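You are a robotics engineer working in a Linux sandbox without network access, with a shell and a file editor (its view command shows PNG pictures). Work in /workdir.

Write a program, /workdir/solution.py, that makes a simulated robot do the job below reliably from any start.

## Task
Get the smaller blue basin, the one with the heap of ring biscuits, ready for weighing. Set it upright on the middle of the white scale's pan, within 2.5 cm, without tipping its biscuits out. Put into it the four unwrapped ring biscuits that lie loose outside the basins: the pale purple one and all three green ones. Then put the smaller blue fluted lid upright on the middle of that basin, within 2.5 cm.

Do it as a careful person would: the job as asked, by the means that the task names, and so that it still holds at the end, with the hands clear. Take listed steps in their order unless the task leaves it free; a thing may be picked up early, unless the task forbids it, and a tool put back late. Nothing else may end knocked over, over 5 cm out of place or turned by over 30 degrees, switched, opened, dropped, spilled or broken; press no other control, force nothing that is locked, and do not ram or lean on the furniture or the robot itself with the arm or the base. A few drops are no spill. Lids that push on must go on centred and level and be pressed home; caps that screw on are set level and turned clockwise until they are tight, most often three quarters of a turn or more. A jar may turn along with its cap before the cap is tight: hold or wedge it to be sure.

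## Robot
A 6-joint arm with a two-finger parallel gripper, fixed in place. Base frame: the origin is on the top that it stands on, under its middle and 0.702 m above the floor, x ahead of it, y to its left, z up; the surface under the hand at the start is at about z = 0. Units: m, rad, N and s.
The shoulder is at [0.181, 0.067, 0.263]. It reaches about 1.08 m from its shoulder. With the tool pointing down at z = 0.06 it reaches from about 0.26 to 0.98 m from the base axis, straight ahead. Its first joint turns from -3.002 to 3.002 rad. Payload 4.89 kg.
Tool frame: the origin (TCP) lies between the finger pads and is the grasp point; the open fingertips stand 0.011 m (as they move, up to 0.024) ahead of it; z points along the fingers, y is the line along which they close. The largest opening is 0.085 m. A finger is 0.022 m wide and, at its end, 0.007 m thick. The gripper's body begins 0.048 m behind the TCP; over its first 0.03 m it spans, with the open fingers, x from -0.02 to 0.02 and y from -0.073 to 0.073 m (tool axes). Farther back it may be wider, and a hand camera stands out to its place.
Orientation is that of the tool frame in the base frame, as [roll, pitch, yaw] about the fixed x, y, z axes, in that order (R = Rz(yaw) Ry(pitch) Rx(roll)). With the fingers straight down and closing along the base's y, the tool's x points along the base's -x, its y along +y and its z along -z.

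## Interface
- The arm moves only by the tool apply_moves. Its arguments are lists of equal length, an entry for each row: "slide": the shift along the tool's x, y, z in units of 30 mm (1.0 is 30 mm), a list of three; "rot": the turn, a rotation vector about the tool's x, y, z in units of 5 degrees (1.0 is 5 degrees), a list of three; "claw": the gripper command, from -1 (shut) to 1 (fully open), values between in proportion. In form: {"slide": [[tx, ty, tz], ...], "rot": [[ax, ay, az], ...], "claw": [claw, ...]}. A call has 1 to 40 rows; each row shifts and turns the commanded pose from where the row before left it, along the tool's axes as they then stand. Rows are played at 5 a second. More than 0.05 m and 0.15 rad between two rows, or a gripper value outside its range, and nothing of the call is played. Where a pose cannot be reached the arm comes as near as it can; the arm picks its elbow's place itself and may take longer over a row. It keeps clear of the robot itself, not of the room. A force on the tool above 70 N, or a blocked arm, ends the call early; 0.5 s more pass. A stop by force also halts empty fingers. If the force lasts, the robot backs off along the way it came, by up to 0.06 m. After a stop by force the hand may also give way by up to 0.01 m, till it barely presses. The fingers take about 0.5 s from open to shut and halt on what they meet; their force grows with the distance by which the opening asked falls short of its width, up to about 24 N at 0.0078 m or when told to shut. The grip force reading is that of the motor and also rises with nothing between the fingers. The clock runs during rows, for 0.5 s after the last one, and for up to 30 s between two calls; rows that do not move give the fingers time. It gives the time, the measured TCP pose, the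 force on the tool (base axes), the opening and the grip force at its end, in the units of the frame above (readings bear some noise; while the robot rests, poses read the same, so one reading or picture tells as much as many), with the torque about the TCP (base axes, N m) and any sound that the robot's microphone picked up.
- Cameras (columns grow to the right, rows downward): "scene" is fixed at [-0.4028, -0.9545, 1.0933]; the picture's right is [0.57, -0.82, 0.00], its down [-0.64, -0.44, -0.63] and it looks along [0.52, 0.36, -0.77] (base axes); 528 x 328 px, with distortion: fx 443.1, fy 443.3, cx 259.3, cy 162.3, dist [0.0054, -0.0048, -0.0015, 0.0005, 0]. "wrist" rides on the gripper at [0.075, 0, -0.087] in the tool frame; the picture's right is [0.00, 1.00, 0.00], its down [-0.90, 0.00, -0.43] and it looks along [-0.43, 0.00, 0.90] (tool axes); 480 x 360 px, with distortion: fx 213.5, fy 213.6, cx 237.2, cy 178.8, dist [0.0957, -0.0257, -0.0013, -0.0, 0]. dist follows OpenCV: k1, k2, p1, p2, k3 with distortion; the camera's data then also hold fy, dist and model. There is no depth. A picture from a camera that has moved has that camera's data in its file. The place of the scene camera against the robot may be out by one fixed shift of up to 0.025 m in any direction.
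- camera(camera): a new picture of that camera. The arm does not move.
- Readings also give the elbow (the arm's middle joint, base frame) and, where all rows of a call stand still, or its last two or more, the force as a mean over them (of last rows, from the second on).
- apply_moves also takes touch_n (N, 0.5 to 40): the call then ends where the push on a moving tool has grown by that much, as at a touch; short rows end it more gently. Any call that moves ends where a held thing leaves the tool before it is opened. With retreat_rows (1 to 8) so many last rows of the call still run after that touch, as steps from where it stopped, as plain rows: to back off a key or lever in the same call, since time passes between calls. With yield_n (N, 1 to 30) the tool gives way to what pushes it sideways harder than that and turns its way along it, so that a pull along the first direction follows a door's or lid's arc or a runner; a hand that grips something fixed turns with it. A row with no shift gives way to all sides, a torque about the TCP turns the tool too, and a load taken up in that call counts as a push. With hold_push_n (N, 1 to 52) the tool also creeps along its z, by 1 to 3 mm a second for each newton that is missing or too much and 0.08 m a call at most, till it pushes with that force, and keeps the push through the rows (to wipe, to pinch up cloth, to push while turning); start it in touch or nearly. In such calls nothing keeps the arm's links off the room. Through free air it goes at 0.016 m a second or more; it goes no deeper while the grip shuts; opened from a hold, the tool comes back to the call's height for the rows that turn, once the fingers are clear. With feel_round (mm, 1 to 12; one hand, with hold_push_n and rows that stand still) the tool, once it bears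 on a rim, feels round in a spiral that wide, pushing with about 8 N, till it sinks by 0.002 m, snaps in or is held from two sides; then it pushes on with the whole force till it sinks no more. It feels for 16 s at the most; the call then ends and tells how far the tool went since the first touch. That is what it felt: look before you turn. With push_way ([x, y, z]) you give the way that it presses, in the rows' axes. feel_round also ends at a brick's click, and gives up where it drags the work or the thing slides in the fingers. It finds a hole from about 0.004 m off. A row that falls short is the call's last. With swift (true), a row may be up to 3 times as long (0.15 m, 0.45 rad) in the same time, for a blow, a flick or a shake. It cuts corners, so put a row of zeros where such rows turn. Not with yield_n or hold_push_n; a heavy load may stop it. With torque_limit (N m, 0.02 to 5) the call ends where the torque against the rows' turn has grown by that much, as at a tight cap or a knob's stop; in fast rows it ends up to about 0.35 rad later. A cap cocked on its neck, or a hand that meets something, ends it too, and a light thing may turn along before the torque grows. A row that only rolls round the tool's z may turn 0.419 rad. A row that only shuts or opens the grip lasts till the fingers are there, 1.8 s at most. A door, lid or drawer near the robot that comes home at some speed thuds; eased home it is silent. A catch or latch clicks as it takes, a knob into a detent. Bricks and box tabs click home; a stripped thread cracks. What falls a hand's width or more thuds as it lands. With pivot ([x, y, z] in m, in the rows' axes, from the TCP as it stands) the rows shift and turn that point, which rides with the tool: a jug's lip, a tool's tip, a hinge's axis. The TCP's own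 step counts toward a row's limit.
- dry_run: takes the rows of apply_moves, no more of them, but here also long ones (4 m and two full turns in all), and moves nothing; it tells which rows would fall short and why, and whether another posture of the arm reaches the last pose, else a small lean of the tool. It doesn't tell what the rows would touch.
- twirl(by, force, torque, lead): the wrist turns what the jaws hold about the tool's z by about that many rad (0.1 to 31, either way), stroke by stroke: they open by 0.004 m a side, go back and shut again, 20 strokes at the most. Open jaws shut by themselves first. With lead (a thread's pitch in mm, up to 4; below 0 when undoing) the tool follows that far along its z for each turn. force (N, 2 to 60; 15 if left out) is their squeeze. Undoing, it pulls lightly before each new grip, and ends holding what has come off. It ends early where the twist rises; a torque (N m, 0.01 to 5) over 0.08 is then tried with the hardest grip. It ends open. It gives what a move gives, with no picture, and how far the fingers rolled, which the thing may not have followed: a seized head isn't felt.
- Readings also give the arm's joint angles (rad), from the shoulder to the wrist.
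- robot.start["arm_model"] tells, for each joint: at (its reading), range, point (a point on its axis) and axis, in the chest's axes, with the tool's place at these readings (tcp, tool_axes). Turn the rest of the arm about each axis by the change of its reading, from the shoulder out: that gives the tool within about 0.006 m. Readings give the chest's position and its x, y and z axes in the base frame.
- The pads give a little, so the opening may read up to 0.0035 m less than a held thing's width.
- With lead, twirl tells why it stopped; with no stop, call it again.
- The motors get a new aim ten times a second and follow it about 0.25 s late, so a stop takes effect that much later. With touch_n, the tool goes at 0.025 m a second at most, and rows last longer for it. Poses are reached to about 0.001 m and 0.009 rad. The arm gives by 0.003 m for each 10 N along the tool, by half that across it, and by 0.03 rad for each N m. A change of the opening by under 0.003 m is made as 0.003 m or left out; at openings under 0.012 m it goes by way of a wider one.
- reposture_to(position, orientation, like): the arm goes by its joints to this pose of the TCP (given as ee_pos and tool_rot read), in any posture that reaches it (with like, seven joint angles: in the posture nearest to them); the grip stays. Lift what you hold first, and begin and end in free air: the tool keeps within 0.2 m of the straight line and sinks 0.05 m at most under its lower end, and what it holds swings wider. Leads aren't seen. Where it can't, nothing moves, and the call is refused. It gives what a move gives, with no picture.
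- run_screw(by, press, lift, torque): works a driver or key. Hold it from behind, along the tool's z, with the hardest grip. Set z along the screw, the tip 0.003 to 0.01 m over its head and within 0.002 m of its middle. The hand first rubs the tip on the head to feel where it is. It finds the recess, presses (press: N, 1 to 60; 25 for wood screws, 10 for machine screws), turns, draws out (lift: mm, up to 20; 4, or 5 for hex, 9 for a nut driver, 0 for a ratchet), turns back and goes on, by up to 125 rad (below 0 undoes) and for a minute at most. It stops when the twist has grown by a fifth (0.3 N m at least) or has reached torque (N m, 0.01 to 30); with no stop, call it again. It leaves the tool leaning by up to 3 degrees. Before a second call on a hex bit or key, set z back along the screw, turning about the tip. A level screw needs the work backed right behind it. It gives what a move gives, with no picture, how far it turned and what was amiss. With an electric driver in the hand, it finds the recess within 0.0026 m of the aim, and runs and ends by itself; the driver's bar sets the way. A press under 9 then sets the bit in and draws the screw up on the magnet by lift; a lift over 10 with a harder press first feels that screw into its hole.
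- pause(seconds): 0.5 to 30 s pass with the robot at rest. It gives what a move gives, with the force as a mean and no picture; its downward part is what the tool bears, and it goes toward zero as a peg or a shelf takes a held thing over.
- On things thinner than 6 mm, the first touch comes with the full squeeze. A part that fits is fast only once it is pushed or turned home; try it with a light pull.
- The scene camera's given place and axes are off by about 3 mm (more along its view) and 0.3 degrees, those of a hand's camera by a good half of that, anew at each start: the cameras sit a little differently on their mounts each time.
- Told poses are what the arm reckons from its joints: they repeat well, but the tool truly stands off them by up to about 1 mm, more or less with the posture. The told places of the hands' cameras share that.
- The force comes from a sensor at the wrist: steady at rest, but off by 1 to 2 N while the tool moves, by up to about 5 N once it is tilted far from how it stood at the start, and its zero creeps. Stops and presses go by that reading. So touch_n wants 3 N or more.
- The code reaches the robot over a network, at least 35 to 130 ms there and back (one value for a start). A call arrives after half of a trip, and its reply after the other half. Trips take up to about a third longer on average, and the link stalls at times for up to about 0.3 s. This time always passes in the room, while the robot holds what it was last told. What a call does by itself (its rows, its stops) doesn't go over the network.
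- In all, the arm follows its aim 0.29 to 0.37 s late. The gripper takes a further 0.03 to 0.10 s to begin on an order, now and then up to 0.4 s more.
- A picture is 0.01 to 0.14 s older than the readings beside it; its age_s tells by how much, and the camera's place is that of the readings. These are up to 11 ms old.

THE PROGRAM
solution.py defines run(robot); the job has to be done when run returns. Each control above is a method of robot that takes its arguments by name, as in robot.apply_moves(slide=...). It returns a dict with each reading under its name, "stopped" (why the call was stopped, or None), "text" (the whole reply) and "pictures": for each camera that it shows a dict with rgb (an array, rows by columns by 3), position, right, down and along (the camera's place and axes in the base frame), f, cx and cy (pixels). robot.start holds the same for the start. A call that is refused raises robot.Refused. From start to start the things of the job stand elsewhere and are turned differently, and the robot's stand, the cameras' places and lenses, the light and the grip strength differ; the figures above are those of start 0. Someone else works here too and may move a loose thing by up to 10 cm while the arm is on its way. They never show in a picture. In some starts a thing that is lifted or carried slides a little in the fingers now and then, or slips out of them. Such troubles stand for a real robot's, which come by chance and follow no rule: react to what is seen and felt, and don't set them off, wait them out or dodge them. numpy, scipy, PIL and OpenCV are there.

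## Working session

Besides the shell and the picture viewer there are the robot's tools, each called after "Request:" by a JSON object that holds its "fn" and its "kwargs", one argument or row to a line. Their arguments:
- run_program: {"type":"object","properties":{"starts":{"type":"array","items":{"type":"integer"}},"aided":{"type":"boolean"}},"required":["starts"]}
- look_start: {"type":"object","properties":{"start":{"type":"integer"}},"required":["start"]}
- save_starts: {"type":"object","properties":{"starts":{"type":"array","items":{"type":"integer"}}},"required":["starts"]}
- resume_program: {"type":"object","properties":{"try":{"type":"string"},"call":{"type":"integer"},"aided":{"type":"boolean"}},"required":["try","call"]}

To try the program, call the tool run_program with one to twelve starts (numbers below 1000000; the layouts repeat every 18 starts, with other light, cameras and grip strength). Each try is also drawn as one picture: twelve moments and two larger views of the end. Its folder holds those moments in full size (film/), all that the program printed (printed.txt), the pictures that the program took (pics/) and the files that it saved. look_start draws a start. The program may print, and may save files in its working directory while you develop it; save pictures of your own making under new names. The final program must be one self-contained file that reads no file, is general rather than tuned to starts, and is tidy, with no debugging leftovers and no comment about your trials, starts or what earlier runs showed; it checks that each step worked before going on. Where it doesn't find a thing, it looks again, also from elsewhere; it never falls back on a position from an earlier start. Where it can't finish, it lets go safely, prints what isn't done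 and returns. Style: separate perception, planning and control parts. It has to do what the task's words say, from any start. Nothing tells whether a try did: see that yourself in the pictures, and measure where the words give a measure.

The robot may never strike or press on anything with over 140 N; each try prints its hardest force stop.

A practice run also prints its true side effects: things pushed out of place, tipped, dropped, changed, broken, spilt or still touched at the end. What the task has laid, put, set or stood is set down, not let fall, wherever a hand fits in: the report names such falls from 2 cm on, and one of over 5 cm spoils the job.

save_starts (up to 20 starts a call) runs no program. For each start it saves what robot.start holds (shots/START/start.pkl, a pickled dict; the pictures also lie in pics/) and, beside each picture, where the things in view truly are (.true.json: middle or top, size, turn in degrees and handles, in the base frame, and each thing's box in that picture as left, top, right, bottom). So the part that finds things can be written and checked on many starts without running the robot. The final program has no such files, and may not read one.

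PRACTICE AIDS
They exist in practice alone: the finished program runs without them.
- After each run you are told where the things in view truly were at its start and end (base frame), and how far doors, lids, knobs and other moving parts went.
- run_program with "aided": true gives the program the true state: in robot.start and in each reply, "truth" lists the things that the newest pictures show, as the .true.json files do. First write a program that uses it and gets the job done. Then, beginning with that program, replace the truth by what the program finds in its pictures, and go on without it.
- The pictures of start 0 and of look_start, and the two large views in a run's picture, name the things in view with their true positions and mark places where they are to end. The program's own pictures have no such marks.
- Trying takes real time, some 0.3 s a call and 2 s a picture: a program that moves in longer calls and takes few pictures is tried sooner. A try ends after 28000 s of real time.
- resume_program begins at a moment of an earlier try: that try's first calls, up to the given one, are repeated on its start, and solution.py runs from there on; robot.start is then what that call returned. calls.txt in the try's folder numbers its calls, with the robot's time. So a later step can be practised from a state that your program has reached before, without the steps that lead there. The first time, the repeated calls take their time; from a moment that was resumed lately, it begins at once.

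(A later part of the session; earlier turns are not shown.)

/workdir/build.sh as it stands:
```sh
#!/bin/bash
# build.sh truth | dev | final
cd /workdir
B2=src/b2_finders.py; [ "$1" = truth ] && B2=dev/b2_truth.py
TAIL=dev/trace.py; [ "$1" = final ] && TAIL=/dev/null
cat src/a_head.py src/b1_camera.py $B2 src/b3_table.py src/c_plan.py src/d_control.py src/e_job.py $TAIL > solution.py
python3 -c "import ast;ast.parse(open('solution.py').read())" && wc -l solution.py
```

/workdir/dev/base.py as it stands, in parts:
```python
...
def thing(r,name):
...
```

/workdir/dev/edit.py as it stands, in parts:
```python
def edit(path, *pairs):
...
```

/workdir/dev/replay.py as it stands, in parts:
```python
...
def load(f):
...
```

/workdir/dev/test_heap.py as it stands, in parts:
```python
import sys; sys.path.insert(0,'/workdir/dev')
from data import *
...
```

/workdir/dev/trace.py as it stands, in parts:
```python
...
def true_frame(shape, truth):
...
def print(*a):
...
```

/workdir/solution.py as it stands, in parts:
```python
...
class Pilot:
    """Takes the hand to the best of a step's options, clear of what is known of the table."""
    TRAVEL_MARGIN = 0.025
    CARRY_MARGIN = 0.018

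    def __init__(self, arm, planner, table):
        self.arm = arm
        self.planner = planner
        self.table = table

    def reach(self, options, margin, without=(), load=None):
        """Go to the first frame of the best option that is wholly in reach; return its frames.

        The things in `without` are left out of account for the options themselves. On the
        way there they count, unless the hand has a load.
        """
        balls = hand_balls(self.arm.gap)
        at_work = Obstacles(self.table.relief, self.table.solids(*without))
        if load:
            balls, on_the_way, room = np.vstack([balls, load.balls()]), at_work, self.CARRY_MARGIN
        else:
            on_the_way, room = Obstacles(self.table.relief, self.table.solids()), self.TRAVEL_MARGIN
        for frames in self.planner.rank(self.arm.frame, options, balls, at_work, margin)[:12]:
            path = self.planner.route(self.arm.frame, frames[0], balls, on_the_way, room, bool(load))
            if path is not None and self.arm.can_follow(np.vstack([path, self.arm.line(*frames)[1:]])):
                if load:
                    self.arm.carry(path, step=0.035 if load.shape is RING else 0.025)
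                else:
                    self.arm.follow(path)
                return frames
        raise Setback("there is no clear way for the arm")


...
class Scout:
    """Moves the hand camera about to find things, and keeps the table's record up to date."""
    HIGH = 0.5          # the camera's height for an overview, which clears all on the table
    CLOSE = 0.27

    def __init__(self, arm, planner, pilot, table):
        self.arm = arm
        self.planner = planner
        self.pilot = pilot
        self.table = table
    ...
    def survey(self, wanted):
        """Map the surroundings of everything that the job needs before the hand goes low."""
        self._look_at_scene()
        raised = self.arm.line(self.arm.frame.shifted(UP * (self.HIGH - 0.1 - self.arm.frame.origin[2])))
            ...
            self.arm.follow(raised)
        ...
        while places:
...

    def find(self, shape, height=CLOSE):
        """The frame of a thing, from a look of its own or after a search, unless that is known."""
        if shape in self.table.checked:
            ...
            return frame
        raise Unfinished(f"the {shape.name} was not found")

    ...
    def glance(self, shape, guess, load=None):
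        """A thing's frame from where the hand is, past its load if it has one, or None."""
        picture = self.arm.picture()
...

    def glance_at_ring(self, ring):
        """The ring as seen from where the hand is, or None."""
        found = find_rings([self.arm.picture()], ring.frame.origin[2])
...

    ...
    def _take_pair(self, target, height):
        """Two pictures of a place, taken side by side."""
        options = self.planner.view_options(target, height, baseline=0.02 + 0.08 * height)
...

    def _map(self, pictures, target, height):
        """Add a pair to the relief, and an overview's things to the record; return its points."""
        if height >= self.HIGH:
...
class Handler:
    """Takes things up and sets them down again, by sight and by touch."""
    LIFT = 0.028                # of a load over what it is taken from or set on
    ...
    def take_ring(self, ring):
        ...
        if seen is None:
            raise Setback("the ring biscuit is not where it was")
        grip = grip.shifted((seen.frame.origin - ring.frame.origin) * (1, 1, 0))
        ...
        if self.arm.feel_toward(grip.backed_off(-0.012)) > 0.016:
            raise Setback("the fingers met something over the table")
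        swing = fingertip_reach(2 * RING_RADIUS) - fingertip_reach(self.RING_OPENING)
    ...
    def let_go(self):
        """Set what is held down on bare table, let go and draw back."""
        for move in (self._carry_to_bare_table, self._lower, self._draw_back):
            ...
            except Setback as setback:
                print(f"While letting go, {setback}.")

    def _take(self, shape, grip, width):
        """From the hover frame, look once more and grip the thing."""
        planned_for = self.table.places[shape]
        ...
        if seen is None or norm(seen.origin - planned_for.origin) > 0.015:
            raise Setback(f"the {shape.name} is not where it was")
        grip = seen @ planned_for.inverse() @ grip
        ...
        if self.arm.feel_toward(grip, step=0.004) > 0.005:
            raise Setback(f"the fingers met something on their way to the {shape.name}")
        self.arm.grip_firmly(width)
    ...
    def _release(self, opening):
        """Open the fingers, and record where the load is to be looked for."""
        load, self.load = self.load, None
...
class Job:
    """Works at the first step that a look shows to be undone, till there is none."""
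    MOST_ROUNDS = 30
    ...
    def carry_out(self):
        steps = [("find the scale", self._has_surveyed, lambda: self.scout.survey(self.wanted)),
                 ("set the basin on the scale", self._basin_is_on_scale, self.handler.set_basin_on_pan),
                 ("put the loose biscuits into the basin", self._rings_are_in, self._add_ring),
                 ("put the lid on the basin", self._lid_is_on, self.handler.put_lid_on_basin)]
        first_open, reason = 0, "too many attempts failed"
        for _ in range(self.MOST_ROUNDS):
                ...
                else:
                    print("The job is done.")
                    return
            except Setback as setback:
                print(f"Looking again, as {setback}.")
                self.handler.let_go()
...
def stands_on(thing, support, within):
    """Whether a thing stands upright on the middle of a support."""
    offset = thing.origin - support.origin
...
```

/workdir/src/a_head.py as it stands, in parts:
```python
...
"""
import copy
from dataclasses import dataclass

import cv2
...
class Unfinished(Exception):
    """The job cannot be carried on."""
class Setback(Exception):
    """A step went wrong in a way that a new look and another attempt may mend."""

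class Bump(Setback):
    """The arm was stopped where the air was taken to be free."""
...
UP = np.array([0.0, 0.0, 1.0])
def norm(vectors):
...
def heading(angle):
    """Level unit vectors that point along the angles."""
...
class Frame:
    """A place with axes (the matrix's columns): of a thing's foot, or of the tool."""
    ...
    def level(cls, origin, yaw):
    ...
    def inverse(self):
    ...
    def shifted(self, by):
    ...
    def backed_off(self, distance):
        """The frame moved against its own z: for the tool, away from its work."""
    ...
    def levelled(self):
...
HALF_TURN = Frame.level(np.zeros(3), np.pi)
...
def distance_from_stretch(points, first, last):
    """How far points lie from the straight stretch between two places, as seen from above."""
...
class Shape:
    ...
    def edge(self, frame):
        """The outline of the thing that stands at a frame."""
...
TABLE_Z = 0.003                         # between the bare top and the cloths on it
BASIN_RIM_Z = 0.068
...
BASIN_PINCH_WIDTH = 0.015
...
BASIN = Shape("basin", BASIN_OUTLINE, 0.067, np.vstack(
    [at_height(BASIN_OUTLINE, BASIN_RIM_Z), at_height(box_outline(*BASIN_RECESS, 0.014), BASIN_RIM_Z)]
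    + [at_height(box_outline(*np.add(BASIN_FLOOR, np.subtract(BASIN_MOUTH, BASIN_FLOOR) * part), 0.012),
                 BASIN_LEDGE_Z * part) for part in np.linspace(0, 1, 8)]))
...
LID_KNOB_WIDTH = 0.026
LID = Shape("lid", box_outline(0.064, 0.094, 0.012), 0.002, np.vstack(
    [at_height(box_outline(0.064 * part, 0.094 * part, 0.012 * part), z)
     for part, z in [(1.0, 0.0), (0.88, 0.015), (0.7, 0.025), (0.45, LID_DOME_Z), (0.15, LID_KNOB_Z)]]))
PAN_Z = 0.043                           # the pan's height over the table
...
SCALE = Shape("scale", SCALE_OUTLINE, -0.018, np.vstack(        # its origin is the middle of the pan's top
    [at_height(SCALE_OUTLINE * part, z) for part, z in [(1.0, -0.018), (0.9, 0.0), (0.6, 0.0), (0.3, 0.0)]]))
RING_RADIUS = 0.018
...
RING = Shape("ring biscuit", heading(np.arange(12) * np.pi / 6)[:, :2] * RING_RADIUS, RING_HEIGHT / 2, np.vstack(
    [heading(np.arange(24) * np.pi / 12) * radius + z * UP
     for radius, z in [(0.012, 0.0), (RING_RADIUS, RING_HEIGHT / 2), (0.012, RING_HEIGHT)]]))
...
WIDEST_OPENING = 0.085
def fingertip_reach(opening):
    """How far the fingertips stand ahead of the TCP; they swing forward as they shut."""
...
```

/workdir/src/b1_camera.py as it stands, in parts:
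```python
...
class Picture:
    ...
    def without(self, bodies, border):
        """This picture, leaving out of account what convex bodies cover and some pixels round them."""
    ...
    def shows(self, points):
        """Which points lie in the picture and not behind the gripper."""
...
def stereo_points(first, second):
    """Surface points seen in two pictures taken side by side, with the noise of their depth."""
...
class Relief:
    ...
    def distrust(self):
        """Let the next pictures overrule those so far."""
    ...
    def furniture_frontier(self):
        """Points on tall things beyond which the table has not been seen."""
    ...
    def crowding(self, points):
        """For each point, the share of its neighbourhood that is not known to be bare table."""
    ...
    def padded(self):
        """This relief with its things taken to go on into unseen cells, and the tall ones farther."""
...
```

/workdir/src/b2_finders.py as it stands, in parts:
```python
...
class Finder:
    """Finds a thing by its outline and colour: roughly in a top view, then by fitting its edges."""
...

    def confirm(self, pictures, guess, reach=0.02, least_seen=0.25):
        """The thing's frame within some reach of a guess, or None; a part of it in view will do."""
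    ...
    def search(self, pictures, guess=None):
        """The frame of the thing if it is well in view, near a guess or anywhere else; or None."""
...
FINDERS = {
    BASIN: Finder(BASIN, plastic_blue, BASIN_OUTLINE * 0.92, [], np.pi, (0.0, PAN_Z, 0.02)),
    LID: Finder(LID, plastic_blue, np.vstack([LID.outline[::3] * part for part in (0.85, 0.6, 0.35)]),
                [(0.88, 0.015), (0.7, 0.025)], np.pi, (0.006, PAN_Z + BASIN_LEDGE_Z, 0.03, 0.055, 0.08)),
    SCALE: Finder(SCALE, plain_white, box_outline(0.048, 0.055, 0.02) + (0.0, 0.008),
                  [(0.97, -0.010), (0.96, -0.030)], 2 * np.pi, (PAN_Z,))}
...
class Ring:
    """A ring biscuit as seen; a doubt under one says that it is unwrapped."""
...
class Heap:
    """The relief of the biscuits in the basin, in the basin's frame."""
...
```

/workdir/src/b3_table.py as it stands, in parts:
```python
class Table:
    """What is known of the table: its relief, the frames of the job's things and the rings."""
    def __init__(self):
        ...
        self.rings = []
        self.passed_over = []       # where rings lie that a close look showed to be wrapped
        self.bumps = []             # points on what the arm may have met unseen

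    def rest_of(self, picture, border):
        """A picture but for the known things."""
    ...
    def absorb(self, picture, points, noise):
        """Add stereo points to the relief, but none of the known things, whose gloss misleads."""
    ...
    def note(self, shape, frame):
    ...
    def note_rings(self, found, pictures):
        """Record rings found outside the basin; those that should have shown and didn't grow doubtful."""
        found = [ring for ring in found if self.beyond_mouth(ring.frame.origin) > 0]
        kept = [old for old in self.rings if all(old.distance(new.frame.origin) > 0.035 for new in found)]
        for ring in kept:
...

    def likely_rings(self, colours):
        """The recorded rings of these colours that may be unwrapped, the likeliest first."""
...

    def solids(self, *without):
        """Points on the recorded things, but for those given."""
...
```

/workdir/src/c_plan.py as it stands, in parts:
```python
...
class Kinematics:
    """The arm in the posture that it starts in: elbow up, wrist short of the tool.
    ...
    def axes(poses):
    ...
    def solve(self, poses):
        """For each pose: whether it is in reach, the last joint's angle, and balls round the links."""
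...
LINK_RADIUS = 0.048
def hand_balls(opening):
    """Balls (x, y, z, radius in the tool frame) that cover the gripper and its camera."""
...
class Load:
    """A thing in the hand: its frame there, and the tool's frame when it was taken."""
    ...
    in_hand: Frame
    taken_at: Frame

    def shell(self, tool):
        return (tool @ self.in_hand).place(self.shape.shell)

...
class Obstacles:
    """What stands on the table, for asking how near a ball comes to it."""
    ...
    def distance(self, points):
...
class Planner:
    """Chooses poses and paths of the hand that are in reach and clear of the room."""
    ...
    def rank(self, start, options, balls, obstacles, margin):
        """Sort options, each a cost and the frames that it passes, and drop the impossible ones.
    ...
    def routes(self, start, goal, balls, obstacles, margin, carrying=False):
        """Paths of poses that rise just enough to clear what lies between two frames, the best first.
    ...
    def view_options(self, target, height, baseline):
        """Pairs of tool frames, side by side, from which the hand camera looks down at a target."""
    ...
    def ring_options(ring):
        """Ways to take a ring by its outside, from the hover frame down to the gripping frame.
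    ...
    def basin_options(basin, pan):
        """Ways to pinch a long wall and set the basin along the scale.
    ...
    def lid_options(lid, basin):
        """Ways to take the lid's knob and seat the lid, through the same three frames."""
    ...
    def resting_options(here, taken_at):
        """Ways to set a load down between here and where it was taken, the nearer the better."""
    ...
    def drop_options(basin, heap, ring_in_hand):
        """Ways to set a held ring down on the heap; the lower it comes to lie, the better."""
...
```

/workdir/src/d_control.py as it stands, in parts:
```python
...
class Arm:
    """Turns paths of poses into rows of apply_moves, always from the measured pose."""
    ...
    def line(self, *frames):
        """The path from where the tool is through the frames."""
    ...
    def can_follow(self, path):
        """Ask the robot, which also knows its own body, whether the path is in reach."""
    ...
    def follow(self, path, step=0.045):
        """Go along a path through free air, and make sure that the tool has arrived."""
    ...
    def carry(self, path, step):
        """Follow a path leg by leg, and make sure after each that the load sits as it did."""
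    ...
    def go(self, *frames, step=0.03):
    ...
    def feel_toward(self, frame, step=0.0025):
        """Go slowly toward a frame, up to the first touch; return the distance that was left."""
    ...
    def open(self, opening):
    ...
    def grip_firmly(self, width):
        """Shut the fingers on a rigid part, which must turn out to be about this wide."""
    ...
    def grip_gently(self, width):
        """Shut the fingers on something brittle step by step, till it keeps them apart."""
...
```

```bash
cd /workdir && python3 - <<'E'
import sys; sys.path.insert(0,'/workdir/dev'); from edit import edit
edit('src/a_head.py',("import copy\n","import copy\nfrom collections import Counter\n"))
edit('src/b2_finders.py',("reach=0.02, least_seen=0.25","reach=0.02, least_seen=0.15"))
edit('src/c_plan.py',('''    taken_at: Frame

''','''    taken_at: Frame
    colour: str = "blue"

'''))
edit('src/b3_table.py',
 ('''        self.passed_over = []       # where rings lie that a close look showed to be wrapped
''','''        self.passed_over = []       # where rings lie that a close look showed to be wrapped
        self.laid_in = Counter()    # the rings set down in the basin, by colour
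        self.fallen_near = Counter()    # and those that fell so near it that they may be in it
'''),
 (("    def likely_rings(","    def solids("),'''    def note_ring_let_go(self, colour, frame, fell):
        beyond_mouth = self.beyond_mouth(frame.origin)
        if beyond_mouth > 0:
            self.rings.append(Ring(frame, colour, doubt=0.0))
        if fell:
            self.fallen_near[colour] += int(beyond_mouth < 0.1)
        else:
            self.laid_in[colour] += int(beyond_mouth < 0)

    def likely_rings(self, colours, most_doubt=2.0):
        """The recorded rings of these colours that may be unwrapped, the likeliest first."""
        rings = [ring for ring in self.rings if ring.colour in colours and ring.doubt < most_doubt
                 and all(ring.distance(place) > 0.03 for place in self.passed_over)]
        return sorted(rings, key=lambda ring: ring.doubt)

'''))
E
cat > src/e_job.py <<'E'


class Pilot:
    """Takes the hand to the best of a step's options, clear of what is known of the table."""
    TRAVEL_MARGIN = 0.025
    CARRY_MARGIN = 0.018

    def __init__(self, arm, planner, table):
        self.arm = arm
        self.planner = planner
        self.table = table

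    def reach(self, options, margin, without=(), load=None):
        """Go to the first frame of the best option that is wholly in reach; return its frames.

        The things in `without` are left out of account for the options themselves. On the
        way there they count, unless the hand has a load.
        """
        balls, relief = hand_balls(self.arm.gap), self.table.relief.padded()
        at_work = Obstacles(relief, self.table.solids(*without))
        if load:
            balls, on_the_way, room = np.vstack([balls, load.balls()]), at_work, self.CARRY_MARGIN
        else:
            on_the_way, room = Obstacles(relief, self.table.solids()), self.TRAVEL_MARGIN
        ranked = self.planner.rank(self.arm.frame, options, balls, at_work, margin)[:12]
        for frames in ranked:
            paths = self.planner.routes(self.arm.frame, frames[0], balls, on_the_way, room, bool(load))
            for path in paths[:24 // len(ranked)]:
                if self.arm.can_follow(np.vstack([path, self.arm.line(*frames)[1:]])):
                    if load:
                        self.arm.carry(path, step=0.035 if load.shape is RING else 0.025)
                    else:
                        self.arm.follow(path)
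                    return frames
        raise Setback("there is no clear way for the arm")

    def note_bump(self):
        """Take something to stand right under those links that are not over bare table."""
        links = self.planner.kinematics.solve(self.arm.line())[2][0]
        self.table.bumps.append(links[self.table.relief.crowding(links[:, :2]) > 0.5] - LINK_RADIUS * UP)


# ======================================================================================
# The job
# ======================================================================================

class Scout:
    """Moves the hand camera about to find things, and keeps the table's record up to date."""
    HIGH = 0.5          # the camera's height for an overview, which clears all on the table
    CLOSE = 0.27

    def __init__(self, arm, planner, pilot, table):
        self.arm = arm
        self.planner = planner
        self.pilot = pilot
        self.table = table
        self.base = planner.kinematics.base * (1, 1, 0)
        self.overviewed = []
        self.surveyed = False

    def survey(self, wanted):
        """Map the surroundings of everything that the job needs before the hand goes low."""
        self._look_at_scene()
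        raised = self.arm.line(self.arm.frame.shifted(UP * (self.HIGH - 0.1 - self.arm.frame.origin[2])))
        if raised[1, 2] > raised[0, 2] and self.arm.can_follow(raised):
            self.arm.follow(raised)
        self.find(SCALE, self.HIGH)
        rings = [ring for colour, count in wanted.items() for ring in self.table.likely_rings([colour])[:count]]
        places = [ring.frame.origin for ring in rings] + [frame.origin for frame in self.table.places.values()]
        while places:
            places.sort(key=lambda place: -norm(place - self.arm.frame.origin))
            self._map_around(places.pop())
        self.surveyed = True

    def find(self, shape, height=CLOSE):
        """The frame of a thing, from a look of its own or after a search, unless that is known."""
        if shape in self.table.checked:
            return self.table.places[shape]
        for _ in self._wider_looks(self.table.places.get(shape)):
            if shape in self.table.places and self._check(shape, height):
                return self.table.places[shape]
        raise Unfinished(f"the {shape.name} was not found")

    def find_ring(self, colours):
        """A loose, unwrapped ring of one of the colours from a close look, after a search if need be; or None."""
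        first_guess = next((ring.frame for ring in self.table.likely_rings(colours, most_doubt=1.2)), None)
        for looks in self._wider_looks(first_guess):
            while guesses := self.table.likely_rings(colours, most_doubt=min(1.2 + 0.1 * looks, 2.0)):
                if ring := self._check_ring(guesses[0]):
                    return ring
        return None

    def glance(self, shape, guess, load=None):
        """A thing's frame from where the hand is, past its load if it has one, or None."""
        picture = self.arm.picture().without([load.shell(self.arm.frame)] if load else [], 5)
        return FINDERS[shape].confirm([picture], guess)

    def glance_at_ring(self, ring):
        """The ring as seen from where the hand is, or None."""
        found = find_rings([self.arm.picture()], ring.frame.origin[2])
        return next((other for other in found if other.distance(ring.frame.origin) < 0.012), None)

    def _check(self, shape, height):
        """Look at the recorded place of a thing; correct the record, or strike the thing off."""
        if height < self.HIGH:
            self._map_around(self.table.places[shape].origin)
        guess = self.table.places[shape]
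        pictures = self._take_pair(guess.origin, height)
        del self.table.places[shape]
        if frame := FINDERS[shape].search(pictures, guess):
            self.table.note(shape, frame)
            self.table.checked.add(shape)
        points, noise = self._map(pictures, guess.origin, height)
        if frame and shape is BASIN:
            self.table.heap = Heap.seen(frame, pictures[0], points, noise)
        return frame is not None

    def _check_ring(self, guess):
        """Look at the recorded place of a ring; return the unwrapped ring that is there, or None."""
        place = guess.frame.origin
        self._map_around(place)
        pictures = self._take_pair(place, self.CLOSE)
        self._map(pictures, place, self.CLOSE)
        self.table.rings = [ring for ring in self.table.rings if ring is not guess]
        near = [ring for ring in self._note_rings(pictures) if ring.distance(place) < 0.05]
        self.table.passed_over += [ring.frame.origin for ring in near if not ring.bare]
        near = [ring for ring in near if ring.bare and ring.colour == guess.colour]
        return min(near, key=lambda ring: ring.distance(place), default=None)

    def _wider_looks(self, last_seen):
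        """Yield the count of looks taken: at once, and after each of a series of ever wider ones round a frame."""
        middle = (last_seen or self.table.places.get(BASIN) or self.arm.frame).origin * (1, 1, 0)
        places = [middle, *middle + 0.3 * heading(np.arange(6) * np.pi / 3)]
        yield 0
        for looks, place in enumerate(places, 1):
            if 0.25 < norm(place - self.base) < 1.1 and self._overview(place):
                if looks in (1, 4):
                    self._look_at_scene()
                yield looks
        self._look_at_scene()
        yield len(places) + 1

    def _look_at_scene(self):
        self._note_all([self.arm.picture("scene")])

    def _map_around(self, place):
        """Take an overview of a place, and of furniture near the arm's way to it, unless that is done."""
        if all(norm((place - done)[:2]) > 0.18 for done in self.overviewed):
            self._overview(place * (1, 1, 0))
        for _ in range(4):
            frontier = self.table.relief.furniture_frontier()
            for done, radius in [(self.base, 0.25)] + [(done, 0.1) for done in self.overviewed]:
                frontier = frontier[norm((frontier - done)[:, :2]) > radius]
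            distances = distance_from_stretch(frontier, self.base, place)
            if not np.any(distances < 0.22) or not self._overview(frontier[distances.argmin()]):
                break

    def _overview(self, target):
        """Map a place from high up; return whether the camera could get there."""
        try:
            pictures = self._take_pair(target, self.HIGH)
        except NoWay:
            return False
        self._map(pictures, target, self.HIGH)
        return True

    def _take_pair(self, target, height):
        """Two pictures of a place, taken side by side."""
        options = self.planner.view_options(target, height, baseline=0.02 + 0.08 * height)
        _, beside = self.pilot.reach(options, margin=0.04)
        first = self.arm.picture()
        self.arm.go(beside)
        return [first, self.arm.picture()]

    def _map(self, pictures, target, height):
        """Add a pair to the relief, and an overview's things to the record; return its points."""
        if height >= self.HIGH:
            self.overviewed.append(target)
            self._note_all(pictures)
        points, noise = stereo_points(*pictures)
        self.table.absorb(pictures[0], points, noise)
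        return points, noise

    def _note_all(self, pictures):
        for shape in (SCALE, BASIN, LID):
            guess = self.table.places.get(shape)
            in_view = guess is None or pictures[0].shows(shape.edge(guess)).mean() > 0.8
            if in_view and shape not in self.table.checked and (frame := FINDERS[shape].search(pictures, guess)):
                self.table.note(shape, frame)
        self._note_rings(pictures)

    def _note_rings(self, pictures):
        pictures = [self.table.rest_of(picture, 2) for picture in pictures]
        found = [ring for ring in find_rings(pictures) if self.table.beyond_mouth(ring.frame.origin) > 0]
        self.table.note_rings(found, pictures)
        return found


class Handler:
    """Takes things up and sets them down again, by sight and by touch."""
    LIFT = 0.028                # of a load over what it is taken from or set on
    BASIN_OPENING = 0.042
    LID_OPENING = LID_KNOB_WIDTH + 0.02
    RING_OPENING = 2 * RING_RADIUS + 0.02

    def __init__(self, arm, planner, pilot, scout, table):
        self.arm = arm
        self.planner = planner
        self.pilot = pilot
        self.scout = scout
        self.table = table
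        self.load = None

    def set_basin_on_scale(self):
        basin, scale = self.table.places[BASIN], self.table.places[SCALE]
        self.arm.open(self.BASIN_OPENING)
        _, grip, berth = self.pilot.reach(self.planner.basin_options(basin, scale), 0.006, without=[BASIN])
        self._take(BASIN, grip, BASIN_PINCH_WIDTH)
        self.arm.carry(self.arm.line(self.arm.frame.shifted(self.LIFT * UP)), step=0.012)
        self._carry_to(berth.shifted(self.LIFT * UP))
        seen = self.scout.glance(SCALE, scale, self.load)
        if seen is None:
            self.table.checked.discard(SCALE)
            self._carry_to(self.load.taken_at.shifted((PAN_Z + self.LIFT) * UP))
            raise Setback("the scale is not where it was")
        self.table.places[SCALE] = seen
        self._set_down(seen @ scale.inverse() @ berth, self.BASIN_OPENING)

    def take_ring(self, ring):
        self.arm.open(self.RING_OPENING)
        grip = self.pilot.reach(self.planner.ring_options(ring.frame), 0.012, without=[ring])[-1]
        seen = self.scout.glance_at_ring(ring)
        if seen is None:
            raise Setback("the ring biscuit is not where it was")
        grip = grip.shifted(seen.frame.origin - ring.frame.origin)
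        self.arm.go(grip.backed_off(0.018))
        if self.arm.feel_toward(grip.backed_off(-0.014)) > 0.02:
            raise Setback("the fingers met something over the table")
        swing = fingertip_reach(2 * RING_RADIUS) - fingertip_reach(self.RING_OPENING)
        self.arm.go(self.arm.frame.backed_off(swing + 0.0025))
        self.arm.grip_gently(2 * RING_RADIUS)
        self.table.rings.remove(ring)
        self.load = Load(RING, grip.inverse() @ seen.frame, self.arm.frame, ring.colour)

    def lay_ring_in_basin(self):
        basin = self.table.places[BASIN]
        self.table.checked.discard(BASIN)
        self.arm.go(self.arm.frame.shifted(self.LIFT * UP), step=0.015)
        options = self.planner.drop_options(basin, self.table.heap.relief, self.load.in_hand)
        over, rest = self.pilot.reach(options, 0.006, [self.table.heap], self.load)
        seen = self.scout.glance(BASIN, basin, self.load)
        if seen is None or norm((seen.origin - basin.origin)[:2]) > 0.01:
            raise Setback("the basin is not where it was")
        self.arm.go(rest.shifted(0.02 * UP), step=0.02)
        self.arm.feel_toward(rest.shifted(-0.02 * UP), step=0.002)
        self._release(self.arm.gap + 0.008)
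        self.arm.go(over)

    def put_lid_on_basin(self):
        lid, basin = self.table.places[LID], self.table.places[BASIN]
        self.arm.open(self.LID_OPENING)
        _, grip, seat = self.pilot.reach(self.planner.lid_options(lid, basin), 0.006, without=[LID])
        self._take(LID, grip, LID_KNOB_WIDTH)
        self.table.checked.discard(BASIN)
        start, way_out, berth = self.arm.frame, self.planner.way_out(lid, basin), seat @ self.load.in_hand
        rise = max(seat.origin[2] - start.origin[2], 0.02) + self.LIFT
        self.arm.go(start.shifted(0.045 * UP), start.shifted(0.06 * UP + way_out), start.shifted(rise * UP + way_out),
                    step=0.015)
        if held := self.scout.glance(LID, self.arm.frame @ self.load.in_hand):
            self.load.in_hand = self.arm.frame.inverse() @ held
        seat = berth @ self.load.in_hand.inverse()
        self._carry_to(seat.shifted(self.LIFT * UP))
        seen = self.scout.glance(BASIN, basin, self.load)
        if seen is None:
            raise Setback("the basin is not where it was")
        self._set_down(seen @ basin.inverse() @ seat, self.LID_OPENING)

    def let_go(self):
        """Set what is held down on bare table, let go and draw back."""
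        for move in (self._carry_to_bare_table, self._lower, self._draw_back):
            try:
                move()
            except Setback as setback:
                print(f"While letting go, {setback}.")

    def _take(self, shape, grip, width):
        """From the hover frame, look once more and grip the thing."""
        planned_for = self.table.places[shape]
        seen = self.scout.glance(shape, planned_for)
        self.table.note(shape, seen or planned_for)
        if seen is None or norm(seen.origin - planned_for.origin) > 0.015:
            raise Setback(f"the {shape.name} is not where it was")
        grip = seen @ planned_for.inverse() @ grip
        self.arm.go(grip.backed_off(0.03))
        if self.arm.feel_toward(grip, step=0.004) > 0.007:
            raise Setback(f"the fingers met something on their way to the {shape.name}")
        self.arm.grip_firmly(width)
        self.load = Load(shape, self.arm.frame.inverse() @ seen, self.arm.frame)

    def _load_itself(self):
        """What the record holds of the load, which is no obstacle to it."""
        return [self.load.shape, self.table.heap] if self.load.shape is BASIN else [self.load.shape]

    def _carry_to(self, frame):
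        self.pilot.reach([(0, [frame])], 0.01, self._load_itself(), self.load)

    def _set_down(self, frame, opening):
        """Lower the load onto a frame till it is borne, let go and draw back."""
        self.arm.go(frame.shifted(0.02 * UP), step=0.012)
        if self.arm.feel_toward(frame.shifted(-0.02 * UP)) < 0.002:
            raise Setback(f"nothing bore the {self.load.shape.name}")
        self._release(opening)
        self.arm.go(self.arm.frame.backed_off(0.06))

    def _release(self, opening):
        """Open the fingers, and record where the load is to be looked for."""
        load, self.load = self.load, None
        if load:
            frame, fell = (self.arm.frame @ load.in_hand).levelled(), self.arm.held_width is None
            if fell:
                frame = frame.shifted((TABLE_Z - frame.origin[2]) * UP)
            if load.shape is RING:
                self.table.note_ring_let_go(load.colour, frame, fell)
            else:
                self.table.note(load.shape, frame)
        self.arm.open(opening)

    def _carry_to_bare_table(self):
        if self.arm.held_width:
            self.arm.go(self.arm.frame.shifted(0.04 * UP), step=0.015)
            sagging = self.arm.frame.inverse() @ (self.arm.frame @ self.load.in_hand).shifted(-0.04 * UP)
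            self.pilot.reach(self.planner.resting_options(self.arm.frame, self.load.taken_at), 0.01,
                             self._load_itself(), Load(self.load.shape, sagging, self.load.taken_at))

    def _lower(self):
        if self.arm.held_width:
            self.arm.feel_toward(self.arm.frame.shifted(-self.arm.frame.origin[2] * UP), step=0.004)

    def _draw_back(self):
        self._release(min(max(self.arm.gap + 0.012, self.BASIN_OPENING), WIDEST_OPENING))
        self.arm.go(self.arm.frame.backed_off(0.05))


class Job:
    """Works at the first step that a look shows to be undone, till there is none."""
    RINGS = Counter(purple=1, green=3)
    MOST_ROUNDS = 25
    MOST_BUMPS = 3

    def __init__(self, robot):
        kinematics = Kinematics(robot.start)
        arm, planner = Arm(robot, kinematics), Planner(kinematics)
        self.table = Table()
        self.pilot = Pilot(arm, planner, self.table)
        self.scout = Scout(arm, planner, self.pilot, self.table)
        self.handler = Handler(arm, planner, self.pilot, self.scout, self.table)
        self.steps = [("look the table over", lambda: self.scout.surveyed, lambda: self.scout.survey(self.RINGS)),
                      ("set the basin on the scale", self._basin_is_on_scale, self.handler.set_basin_on_scale),
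                      ("put the loose biscuits into the basin", lambda: not self._missing_rings(), self._add_ring),
                      ("put the lid on the basin", self._lid_is_on, self.handler.put_lid_on_basin)]
        self.steps_done = 0

    def carry_out(self):
        try:
            for _ in range(self.MOST_ROUNDS):
                if self._work_a_round():
                    print("The job is done.")
                    return
            reason = "too many attempts failed"
        except Unfinished as unfinished:
            reason = unfinished
        self.handler.let_go()
        print(f"Stopped, as {reason}. Not done: {'; '.join(step[0] for step in self.steps[self.steps_done:])}.")

    def _work_a_round(self):
        """Do the first step that is undone, and get over a setback; return whether there was none to do."""
        try:
            for self.steps_done, (_, is_done, do) in enumerate(self.steps):
                if not is_done():
                    do()
                    return False
            return True
        except Setback as setback:
            print(f"Looking again, as {setback}.")
            if isinstance(setback, Bump):
                self.pilot.note_bump()
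            if len(self.table.bumps) >= self.MOST_BUMPS:
                raise Unfinished("the arm keeps meeting things") from setback
            self.handler.let_go()
            self.table.relief.distrust()
            return False

    def _basin_is_on_scale(self):
        """The basin is set down anew unless it is well within what the task allows, or filled and within that."""
        scale = self.scout.find(SCALE)
        return stands_on(self.scout.find(BASIN), scale, 0.012 if self._missing_rings() else 0.021)

    def _missing_rings(self):
        return self.RINGS - self.table.laid_in

    def _add_ring(self):
        missing = self._missing_rings()
        if ring := self.scout.find_ring(missing):
            self.handler.take_ring(ring)
            self.handler.lay_ring_in_basin()
        elif lost := missing - self.table.fallen_near:
            raise Unfinished(f"no loose {' or '.join(lost)} ring biscuit was found")
        else:
            print("What slipped by the basin lies nowhere outside it, so it is taken to have fallen in.")
            self.table.laid_in += missing

    def _lid_is_on(self):
        return stands_on(self.scout.find(LID), self.table.places[BASIN].shifted(BASIN_RIM_Z * UP), 0.012)


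def stands_on(thing, support, within):
    """Whether a thing stands upright on the middle of a support."""
    offset = thing.origin - support.origin
    return norm(offset[:2]) < within and abs(offset[2]) < 0.015 and thing.tilt < np.radians(6)


def run(robot):
    Job(robot).carry_out()
E
python3 - <<'E'
import sys; sys.path.insert(0,'/workdir/dev'); from edit import edit
edit('/workdir/src/e_job.py',('raise Setback("there is no clear way for the arm")','raise NoWay("there is no clear way for the arm")'))
edit('/workdir/src/a_head.py',('''class Bump(Setback):''','''class NoWay(Setback):
    """None of a step's poses can be reached clear of the room."""


class Bump(Setback):'''))
edit('/workdir/src/b3_table.py',('''        """Record rings found outside the basin; those that should have shown and didn't grow doubtful."""
        found = [ring for ring in found if self.beyond_mouth(ring.frame.origin) > 0]
''','''        """Record the rings found; those that should have shown in the pictures and didn't grow doubtful."""
'''))
E
cat > dev/b2_truth.py <<'E'


def _true(self, pictures, guess=None, *a):
    f = true_frame(self.shape, pictures[-1].truth)
    return f @ HALF_TURN if f and guess and self.period < 6 and f.axes[:, 0] @ guess.axes[:, 0] < 0 else f
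Finder.confirm = Finder.search = _true
Finder._match = lambda *a: 1.0
def find_rings(pictures, level=None):
    return [Ring(Frame.level([*t['centre'][:2], t['foot_top_z'][0]], 0), 'purple' if t['size'][0] < 0.0355 else 'green', 0.0)
            for t in pictures[-1].truth if t['name'] == 'ring biscuit']
E
sed -i 's#B2=dev/b2_truth.py#B2="src/b2_finders.py dev/b2_truth.py"#' build.sh; ./build.sh truth && time python3 dev/mock.py 0 7
```

```text
1698 solution.py
start 0
The job is done.
calls 204 time 215.9999999999971 cpu 8.3
start 7
The job is done.
calls 199 time 214.3999999999971 cpu 14.6
real	0m14.601s
user	0m13.281s
sys	0m1.439s
```

```bash
cd /workdir && sed -i 's/Load(shape, self.arm.frame.inverse() @ seen, self.arm.frame)/Load(shape, grip.inverse() @ seen, self.arm.frame)/' src/e_job.py && ./build.sh dev
```

```text
1688 solution.py
```

Request:
{"fn": "run_program", "kwargs": {
  "starts": [7,1,15,8],
  "aided": true
}}

```text
start 7: the program ran to its end; ended at 330 s after 214 calls; force stops 0; side effects: none; picture: runs/013_start7/film.png
truly, at the start (base frame, m): small serving basin middle [0.355, -0.019, 0.034], turned -180.0 degrees; scale pan top [0.479, -0.453, 0.043], turned 61.0 degrees; ring biscuit middle [0.5, -0.03, 0.007], turned 180.0 degrees; ring biscuit middle [0.534, 0.061, 0.008], turned -91.0 degrees; ring biscuit middle [0.243, -0.568, 0.014], turned 71.0 degrees; ring biscuit middle [0.478, 0.162, 0.008], turned -86.0 degrees; small fluted lid middle [0.553, -0.28, 0.028], turned 177.0 degrees; lid middle [0.82, 0.08, 0.059], turned -90.0 degrees; ring biscuit middle [0.382, 0.012, 0.025], turned 126.0 degrees; ring biscuit middle [0.378, 0.028, 0.011], turned 174.0 degrees; ring biscuit middle [0.37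, -0.038, 0.03], turned -166.0 degrees; ring biscuit middle [0.372, -0.015, 0.017], turned -73.0 degrees
truly, at the end (base frame, m): small serving basin middle [0.473, -0.453, 0.077], turned -129.0 degrees; small fluted lid middle [0.471, -0.454, 0.125], turned -129.0 degrees; digital scale middle [0.492, -0.462, 0.024], turned 61.0 degrees; scale tare key middle [0.583, -0.452, 0.033], slid to -0.0 (shut 0.0, open 0.002); scale power key middle [0.533, -0.543, 0.033], slid to -0.0 (shut 0.0, open 0.002); rubber scrap middle [0.367, -0.334, 0.008], turned 180.0 degrees; wallet flap middle [0.377, -0.565, 0.026], turned to -0.0 degrees (shut 0.0, open 175.0); paper receipt middle [0.354, -0.545, 0.019], its own corners [[0.37, -0.503, 0.019], [0.331, -0.507, 0.019], [0.338, -0.586, 0.019], [0.377, -0.583, 0.019]], 100% lying open; leather wallet middle [0.377, -0.569, 0.013], turned 177.0 degrees; ring biscuit packet middle [0.478, -0.63, 0.015], turned -171.0 degrees; ring biscuit packet middle [0.515, -0.651, 0.026], turned -126.0 degrees; four-ring packet middle [0.526, -0.15, 0.012], turned 174.0 degrees; ring biscuit packet middle [0.444, -0.667, 0.023], turned -127.0 degrees; phone neck holder middle [0.683, -0.635, 0.015], turned -180.0 degrees; ring biscuit packet middle [0.404, -0.658, 0.023], turned -142.0 degrees; full carrier bag middle [0.626, -0.097, 0.029], turned 168.0 degrees
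truly, parts that move: scale tare key slides from 0 (shut) to 2 (open) mm: -0 at the start, -0 to -0 on the way, -0 at the end; scale power key slides from 0 (shut) to 2 (open) mm: -0 at the start, -0 to -0 on the way, -0 at the end; wallet flap turns from 0 (shut) to 175 (open) degrees: -0 at the start, -0 to -0 on the way, -0 at the end
The job is done.
calls 214 time 329.4 cpu 62.8

start 1: the program ran to its end; ended at 290 s after 194 calls; force stops 0; side effects: none; picture: runs/013_start1/film.png
truly, at the start (base frame, m): small serving basin middle [0.343, -0.442, 0.034], turned 135.0 degrees; scale pan top [0.124, -0.836, 0.043], turned 16.0 degrees; ring biscuit middle [0.414, -0.537, 0.007], turned -92.0 degrees; ring biscuit middle [0.571, -0.539, 0.008], turned -64.0 degrees; ring biscuit middle [0.219, -0.559, 0.014], turned 93.0 degrees; ring biscuit middle [0.524, -0.469, 0.008], turned 112.0 degrees; small fluted lid middle [0.3, -0.766, 0.028], turned 132.0 degrees; ring biscuit middle [0.341, -0.465, 0.03], turned 149.0 degrees; ring biscuit middle [0.313, -0.439, 0.026], turned -145.0 degrees; ring biscuit middle [0.325, -0.488, 0.011], turned -28.0 degrees; ring biscuit middle [0.385, -0.439, 0.025], turned 81.0 degrees; ring biscuit middle [0.281, -0.462, 0.019], turned -38.0 degrees; ring biscuit middle [0.359, -0.45, 0.017], turned -118.0 degrees; ring biscuit middle [0.3, -0.448, 0.011], turned 32.0 degrees; four-ring packet middle [0.371, -0.657, 0.012], turned 128.0 degrees; ring biscuit middle [0.333, -0.433, 0.011], turned -74.0 degrees
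truly, at the end (base frame, m): small serving basin middle [0.129, -0.832, 0.077], turned -162.0 degrees; small fluted lid middle [0.13, -0.832, 0.125], turned -162.0 degrees; digital scale middle [0.129, -0.851, 0.024], turned 16.0 degrees; wallet flap middle [-0.027, -0.843, 0.026], turned to -0.0 degrees (shut 0.0, open 175.0); scale tare key middle [0.199, -0.909, 0.033], slid to -0.0 (shut 0.0, open 0.002); paper receipt middle [-0.029, -0.812, 0.019], its own corners [[0.012, -0.794, 0.019], [-0.018, -0.769, 0.019], [-0.07, -0.83, 0.019], [-0.039, -0.856, 0.019]], 100% lying open; leather wallet middle [-0.03, -0.846, 0.013], turned 132.0 degrees; ring biscuit packet middle [-0.002, -0.96, 0.015], turned 144.0 degrees; ring biscuit packet middle [0.01, -1.001, 0.026], turned -171.0 degrees; ring biscuit packet middle [-0.051, -0.962, 0.023], turned -172.0 degrees; ring biscuit packet middle [-0.073, -0.927, 0.023], turned 173.0 degrees; ring biscuit packet middle [-0.068, -1.036, 0.045], turned -128.0 degrees; rubber scrap middle [0.129, -0.673, 0.008], turned 135.0 degrees; ring biscuit packet middle [-0.064, -1.026, 0.029], turned 169.0 degrees; four-ring packet middle [-0.111, -0.976, 0.03], turned 156.0 degrees; four-ring packet middle [-0.081, -1.006, 0.014], turned 166.0 degrees
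truly, parts that move: wallet flap turns from 0 (shut) to 175 (open) degrees: -0 at the start, -0 to -0 on the way, -0 at the end; scale tare key slides from 0 (shut) to 2 (open) mm: -0 at the start, -0 to -0 on the way, -0 at the end
The job is done.
calls 194 time 289.4 cpu 46.1

start 15: the program ran to its end; ended at 303 s after 211 calls; force stops 0; side effects: none; picture: runs/013_start15/film.png
truly, at the start (base frame, m): small serving basin middle [0.343, -0.371, 0.034], turned 135.0 degrees; scale pan top [0.124, -0.765, 0.043], turned 16.0 degrees; ring biscuit middle [0.434, -0.45, 0.007], turned 165.0 degrees; ring biscuit middle [0.631, -0.441, 0.008], turned 122.0 degrees; ring biscuit middle [0.103, -0.338, 0.014], turned 128.0 degrees; ring biscuit middle [0.448, -0.24, 0.008], turned -54.0 degrees; small fluted lid middle [0.3, -0.695, 0.028], turned 132.0 degrees; rubber scrap middle [0.129, -0.602, 0.008], turned 135.0 degrees; ring biscuit middle [0.281, -0.392, 0.019], turned -38.0 degrees; crumpled film bag middle [0.06, -0.389, 0.008], its own corners [[0.051, -0.322, 0.008], [-0.004, -0.366, 0.009], [0.066, -0.452, 0.007], [0.12, -0.408, 0.007]], 100% lying open; ring biscuit middle [0.341, -0.394, 0.03], turned 149.0 degrees; ring biscuit middle [0.313, -0.369, 0.026], turned -145.0 degrees; ring biscuit middle [0.325, -0.417, 0.011], turned -28.0 degrees; ring biscuit middle [0.3, -0.377, 0.011], turned 32.0 degrees; four-ring packet middle [0.371, -0.587, 0.012], turned 128.0 degrees; ring biscuit middle [0.359, -0.38, 0.017], turned -118.0 degrees
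truly, at the end (base frame, m): small serving basin middle [0.131, -0.789, 0.077], turned -170.0 degrees; scale pan top [0.124, -0.765, 0.043], turned 16.0 degrees; small fluted lid middle [0.131, -0.788, 0.132], turned -163.0 degrees; scale tare key middle [0.2, -0.838, 0.033], slid to -0.0 (shut 0.0, open 0.002); digital scale middle [0.129, -0.78, 0.024], turned 16.0 degrees; wallet flap middle [-0.027, -0.772, 0.026], turned to -0.0 degrees (shut 0.0, open 175.0); ring biscuit packet middle [0.01, -0.93, 0.026], turned -171.0 degrees; phone neck holder middle [0.14, -1.038, 0.015], turned 135.0 degrees; ring biscuit packet middle [-0.002, -0.889, 0.015], turned 144.0 degrees; leather wallet middle [-0.03, -0.775, 0.013], turned 132.0 degrees; paper receipt middle [-0.029, -0.742, 0.019], its own corners [[0.012, -0.724, 0.019], [-0.018, -0.698, 0.019], [-0.07, -0.759, 0.019], [-0.039, -0.785, 0.019]], 100% lying open; rubber scrap middle [0.129, -0.602, 0.008], turned 135.0 degrees; ring biscuit packet middle [-0.051, -0.891, 0.023], turned -172.0 degrees; ring biscuit packet middle [-0.073, -0.857, 0.023], turned 173.0 degrees; ring biscuit packet middle [-0.068, -0.965, 0.045], turned -128.0 degrees; ring biscuit packet middle [-0.064, -0.955, 0.029], turned 169.0 degrees
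truly, parts that move: scale tare key slides from 0 (shut) to 2 (open) mm: -0 at the start, -0 to -0 on the way, -0 at the end; scale power key slides from 0 (shut) to 2 (open) mm: -0 at the start, -0 to -0 on the way, -0 at the end; wallet flap turns from 0 (shut) to 175 (open) degrees: -0 at the start, -0 to -0 on the way, -0 at the end
The job is done.
calls 211 time 302.9 cpu 55.8

start 8: the program ran to its end; ended at 303 s after 204 calls; force stops 0; side effects: none; picture: runs/013_start8/film.png
truly, at the start (base frame, m): small serving basin middle [0.414, -0.442, 0.034], turned 135.0 degrees; scale pan top [0.195, -0.836, 0.043], turned 16.0 degrees; ring biscuit middle [0.455, -0.566, 0.007], turned 52.0 degrees; ring biscuit middle [0.644, -0.77, 0.008], turned -60.0 degrees; ring biscuit middle [0.165, -0.603, 0.014], turned -131.0 degrees; ring biscuit middle [0.549, -0.515, 0.008], turned -132.0 degrees; small fluted lid middle [0.371, -0.766, 0.028], turned 132.0 degrees; ring biscuit middle [0.384, -0.439, 0.026], turned -145.0 degrees; ring biscuit middle [0.352, -0.462, 0.019], turned -38.0 degrees; ring biscuit middle [0.412, -0.465, 0.03], turned 149.0 degrees; ring biscuit middle [0.37, -0.448, 0.011], turned 32.0 degrees; ring biscuit middle [0.404, -0.433, 0.011], turned -74.0 degrees; ring biscuit middle [0.455, -0.439, 0.025], turned 81.0 degrees; ring biscuit middle [0.43, -0.45, 0.017], turned -118.0 degrees; ring biscuit middle [0.396, -0.488, 0.011], turned -28.0 degrees; ring biscuit middle [0.464, -0.424, 0.011], turned 129.0 degrees
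truly, at the end (base frame, m): small serving basin middle [0.194, -0.835, 0.077], turned -164.0 degrees; small fluted lid middle [0.193, -0.835, 0.125], turned -164.0 degrees; scale tare key middle [0.269, -0.909, 0.033], slid to -0.0 (shut 0.0, open 0.002); digital scale middle [0.198, -0.851, 0.024], turned 16.0 degrees; rubber scrap middle [0.2, -0.673, 0.008], turned 135.0 degrees; wallet flap middle [0.044, -0.843, 0.026], turned to -0.0 degrees (shut 0.0, open 175.0); paper receipt middle [0.042, -0.812, 0.019], its own corners [[0.083, -0.794, 0.019], [0.052, -0.769, 0.019], [0.001, -0.83, 0.019], [0.031, -0.856, 0.019]], 100% lying open; leather wallet middle [0.04, -0.846, 0.013], turned 132.0 degrees; ring biscuit packet middle [0.069, -0.96, 0.015], turned 144.0 degrees; ring biscuit packet middle [0.081, -1.001, 0.026], turned -171.0 degrees; phone neck holder middle [0.211, -1.109, 0.015], turned 135.0 degrees; ring biscuit packet middle [0.019, -0.962, 0.023], turned -172.0 degrees; ring biscuit packet middle [-0.003, -0.927, 0.023], turned 173.0 degrees; four-ring packet middle [0.443, -0.656, 0.012], turned 132.0 degrees; ring biscuit packet middle [0.003, -1.036, 0.045], turned -128.0 degrees; ring biscuit packet middle [0.007, -1.026, 0.029], turned 169.0 degrees
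truly, parts that move: wallet flap turns from 0 (shut) to 175 (open) degrees: -0 at the start, -0 to -0 on the way, -0 at the end; scale tare key slides from 0 (shut) to 2 (open) mm: -0 at the start, -0 to -0 on the way, -0 at the end
The job is done.
calls 204 time 302.6 cpu 56.8
```

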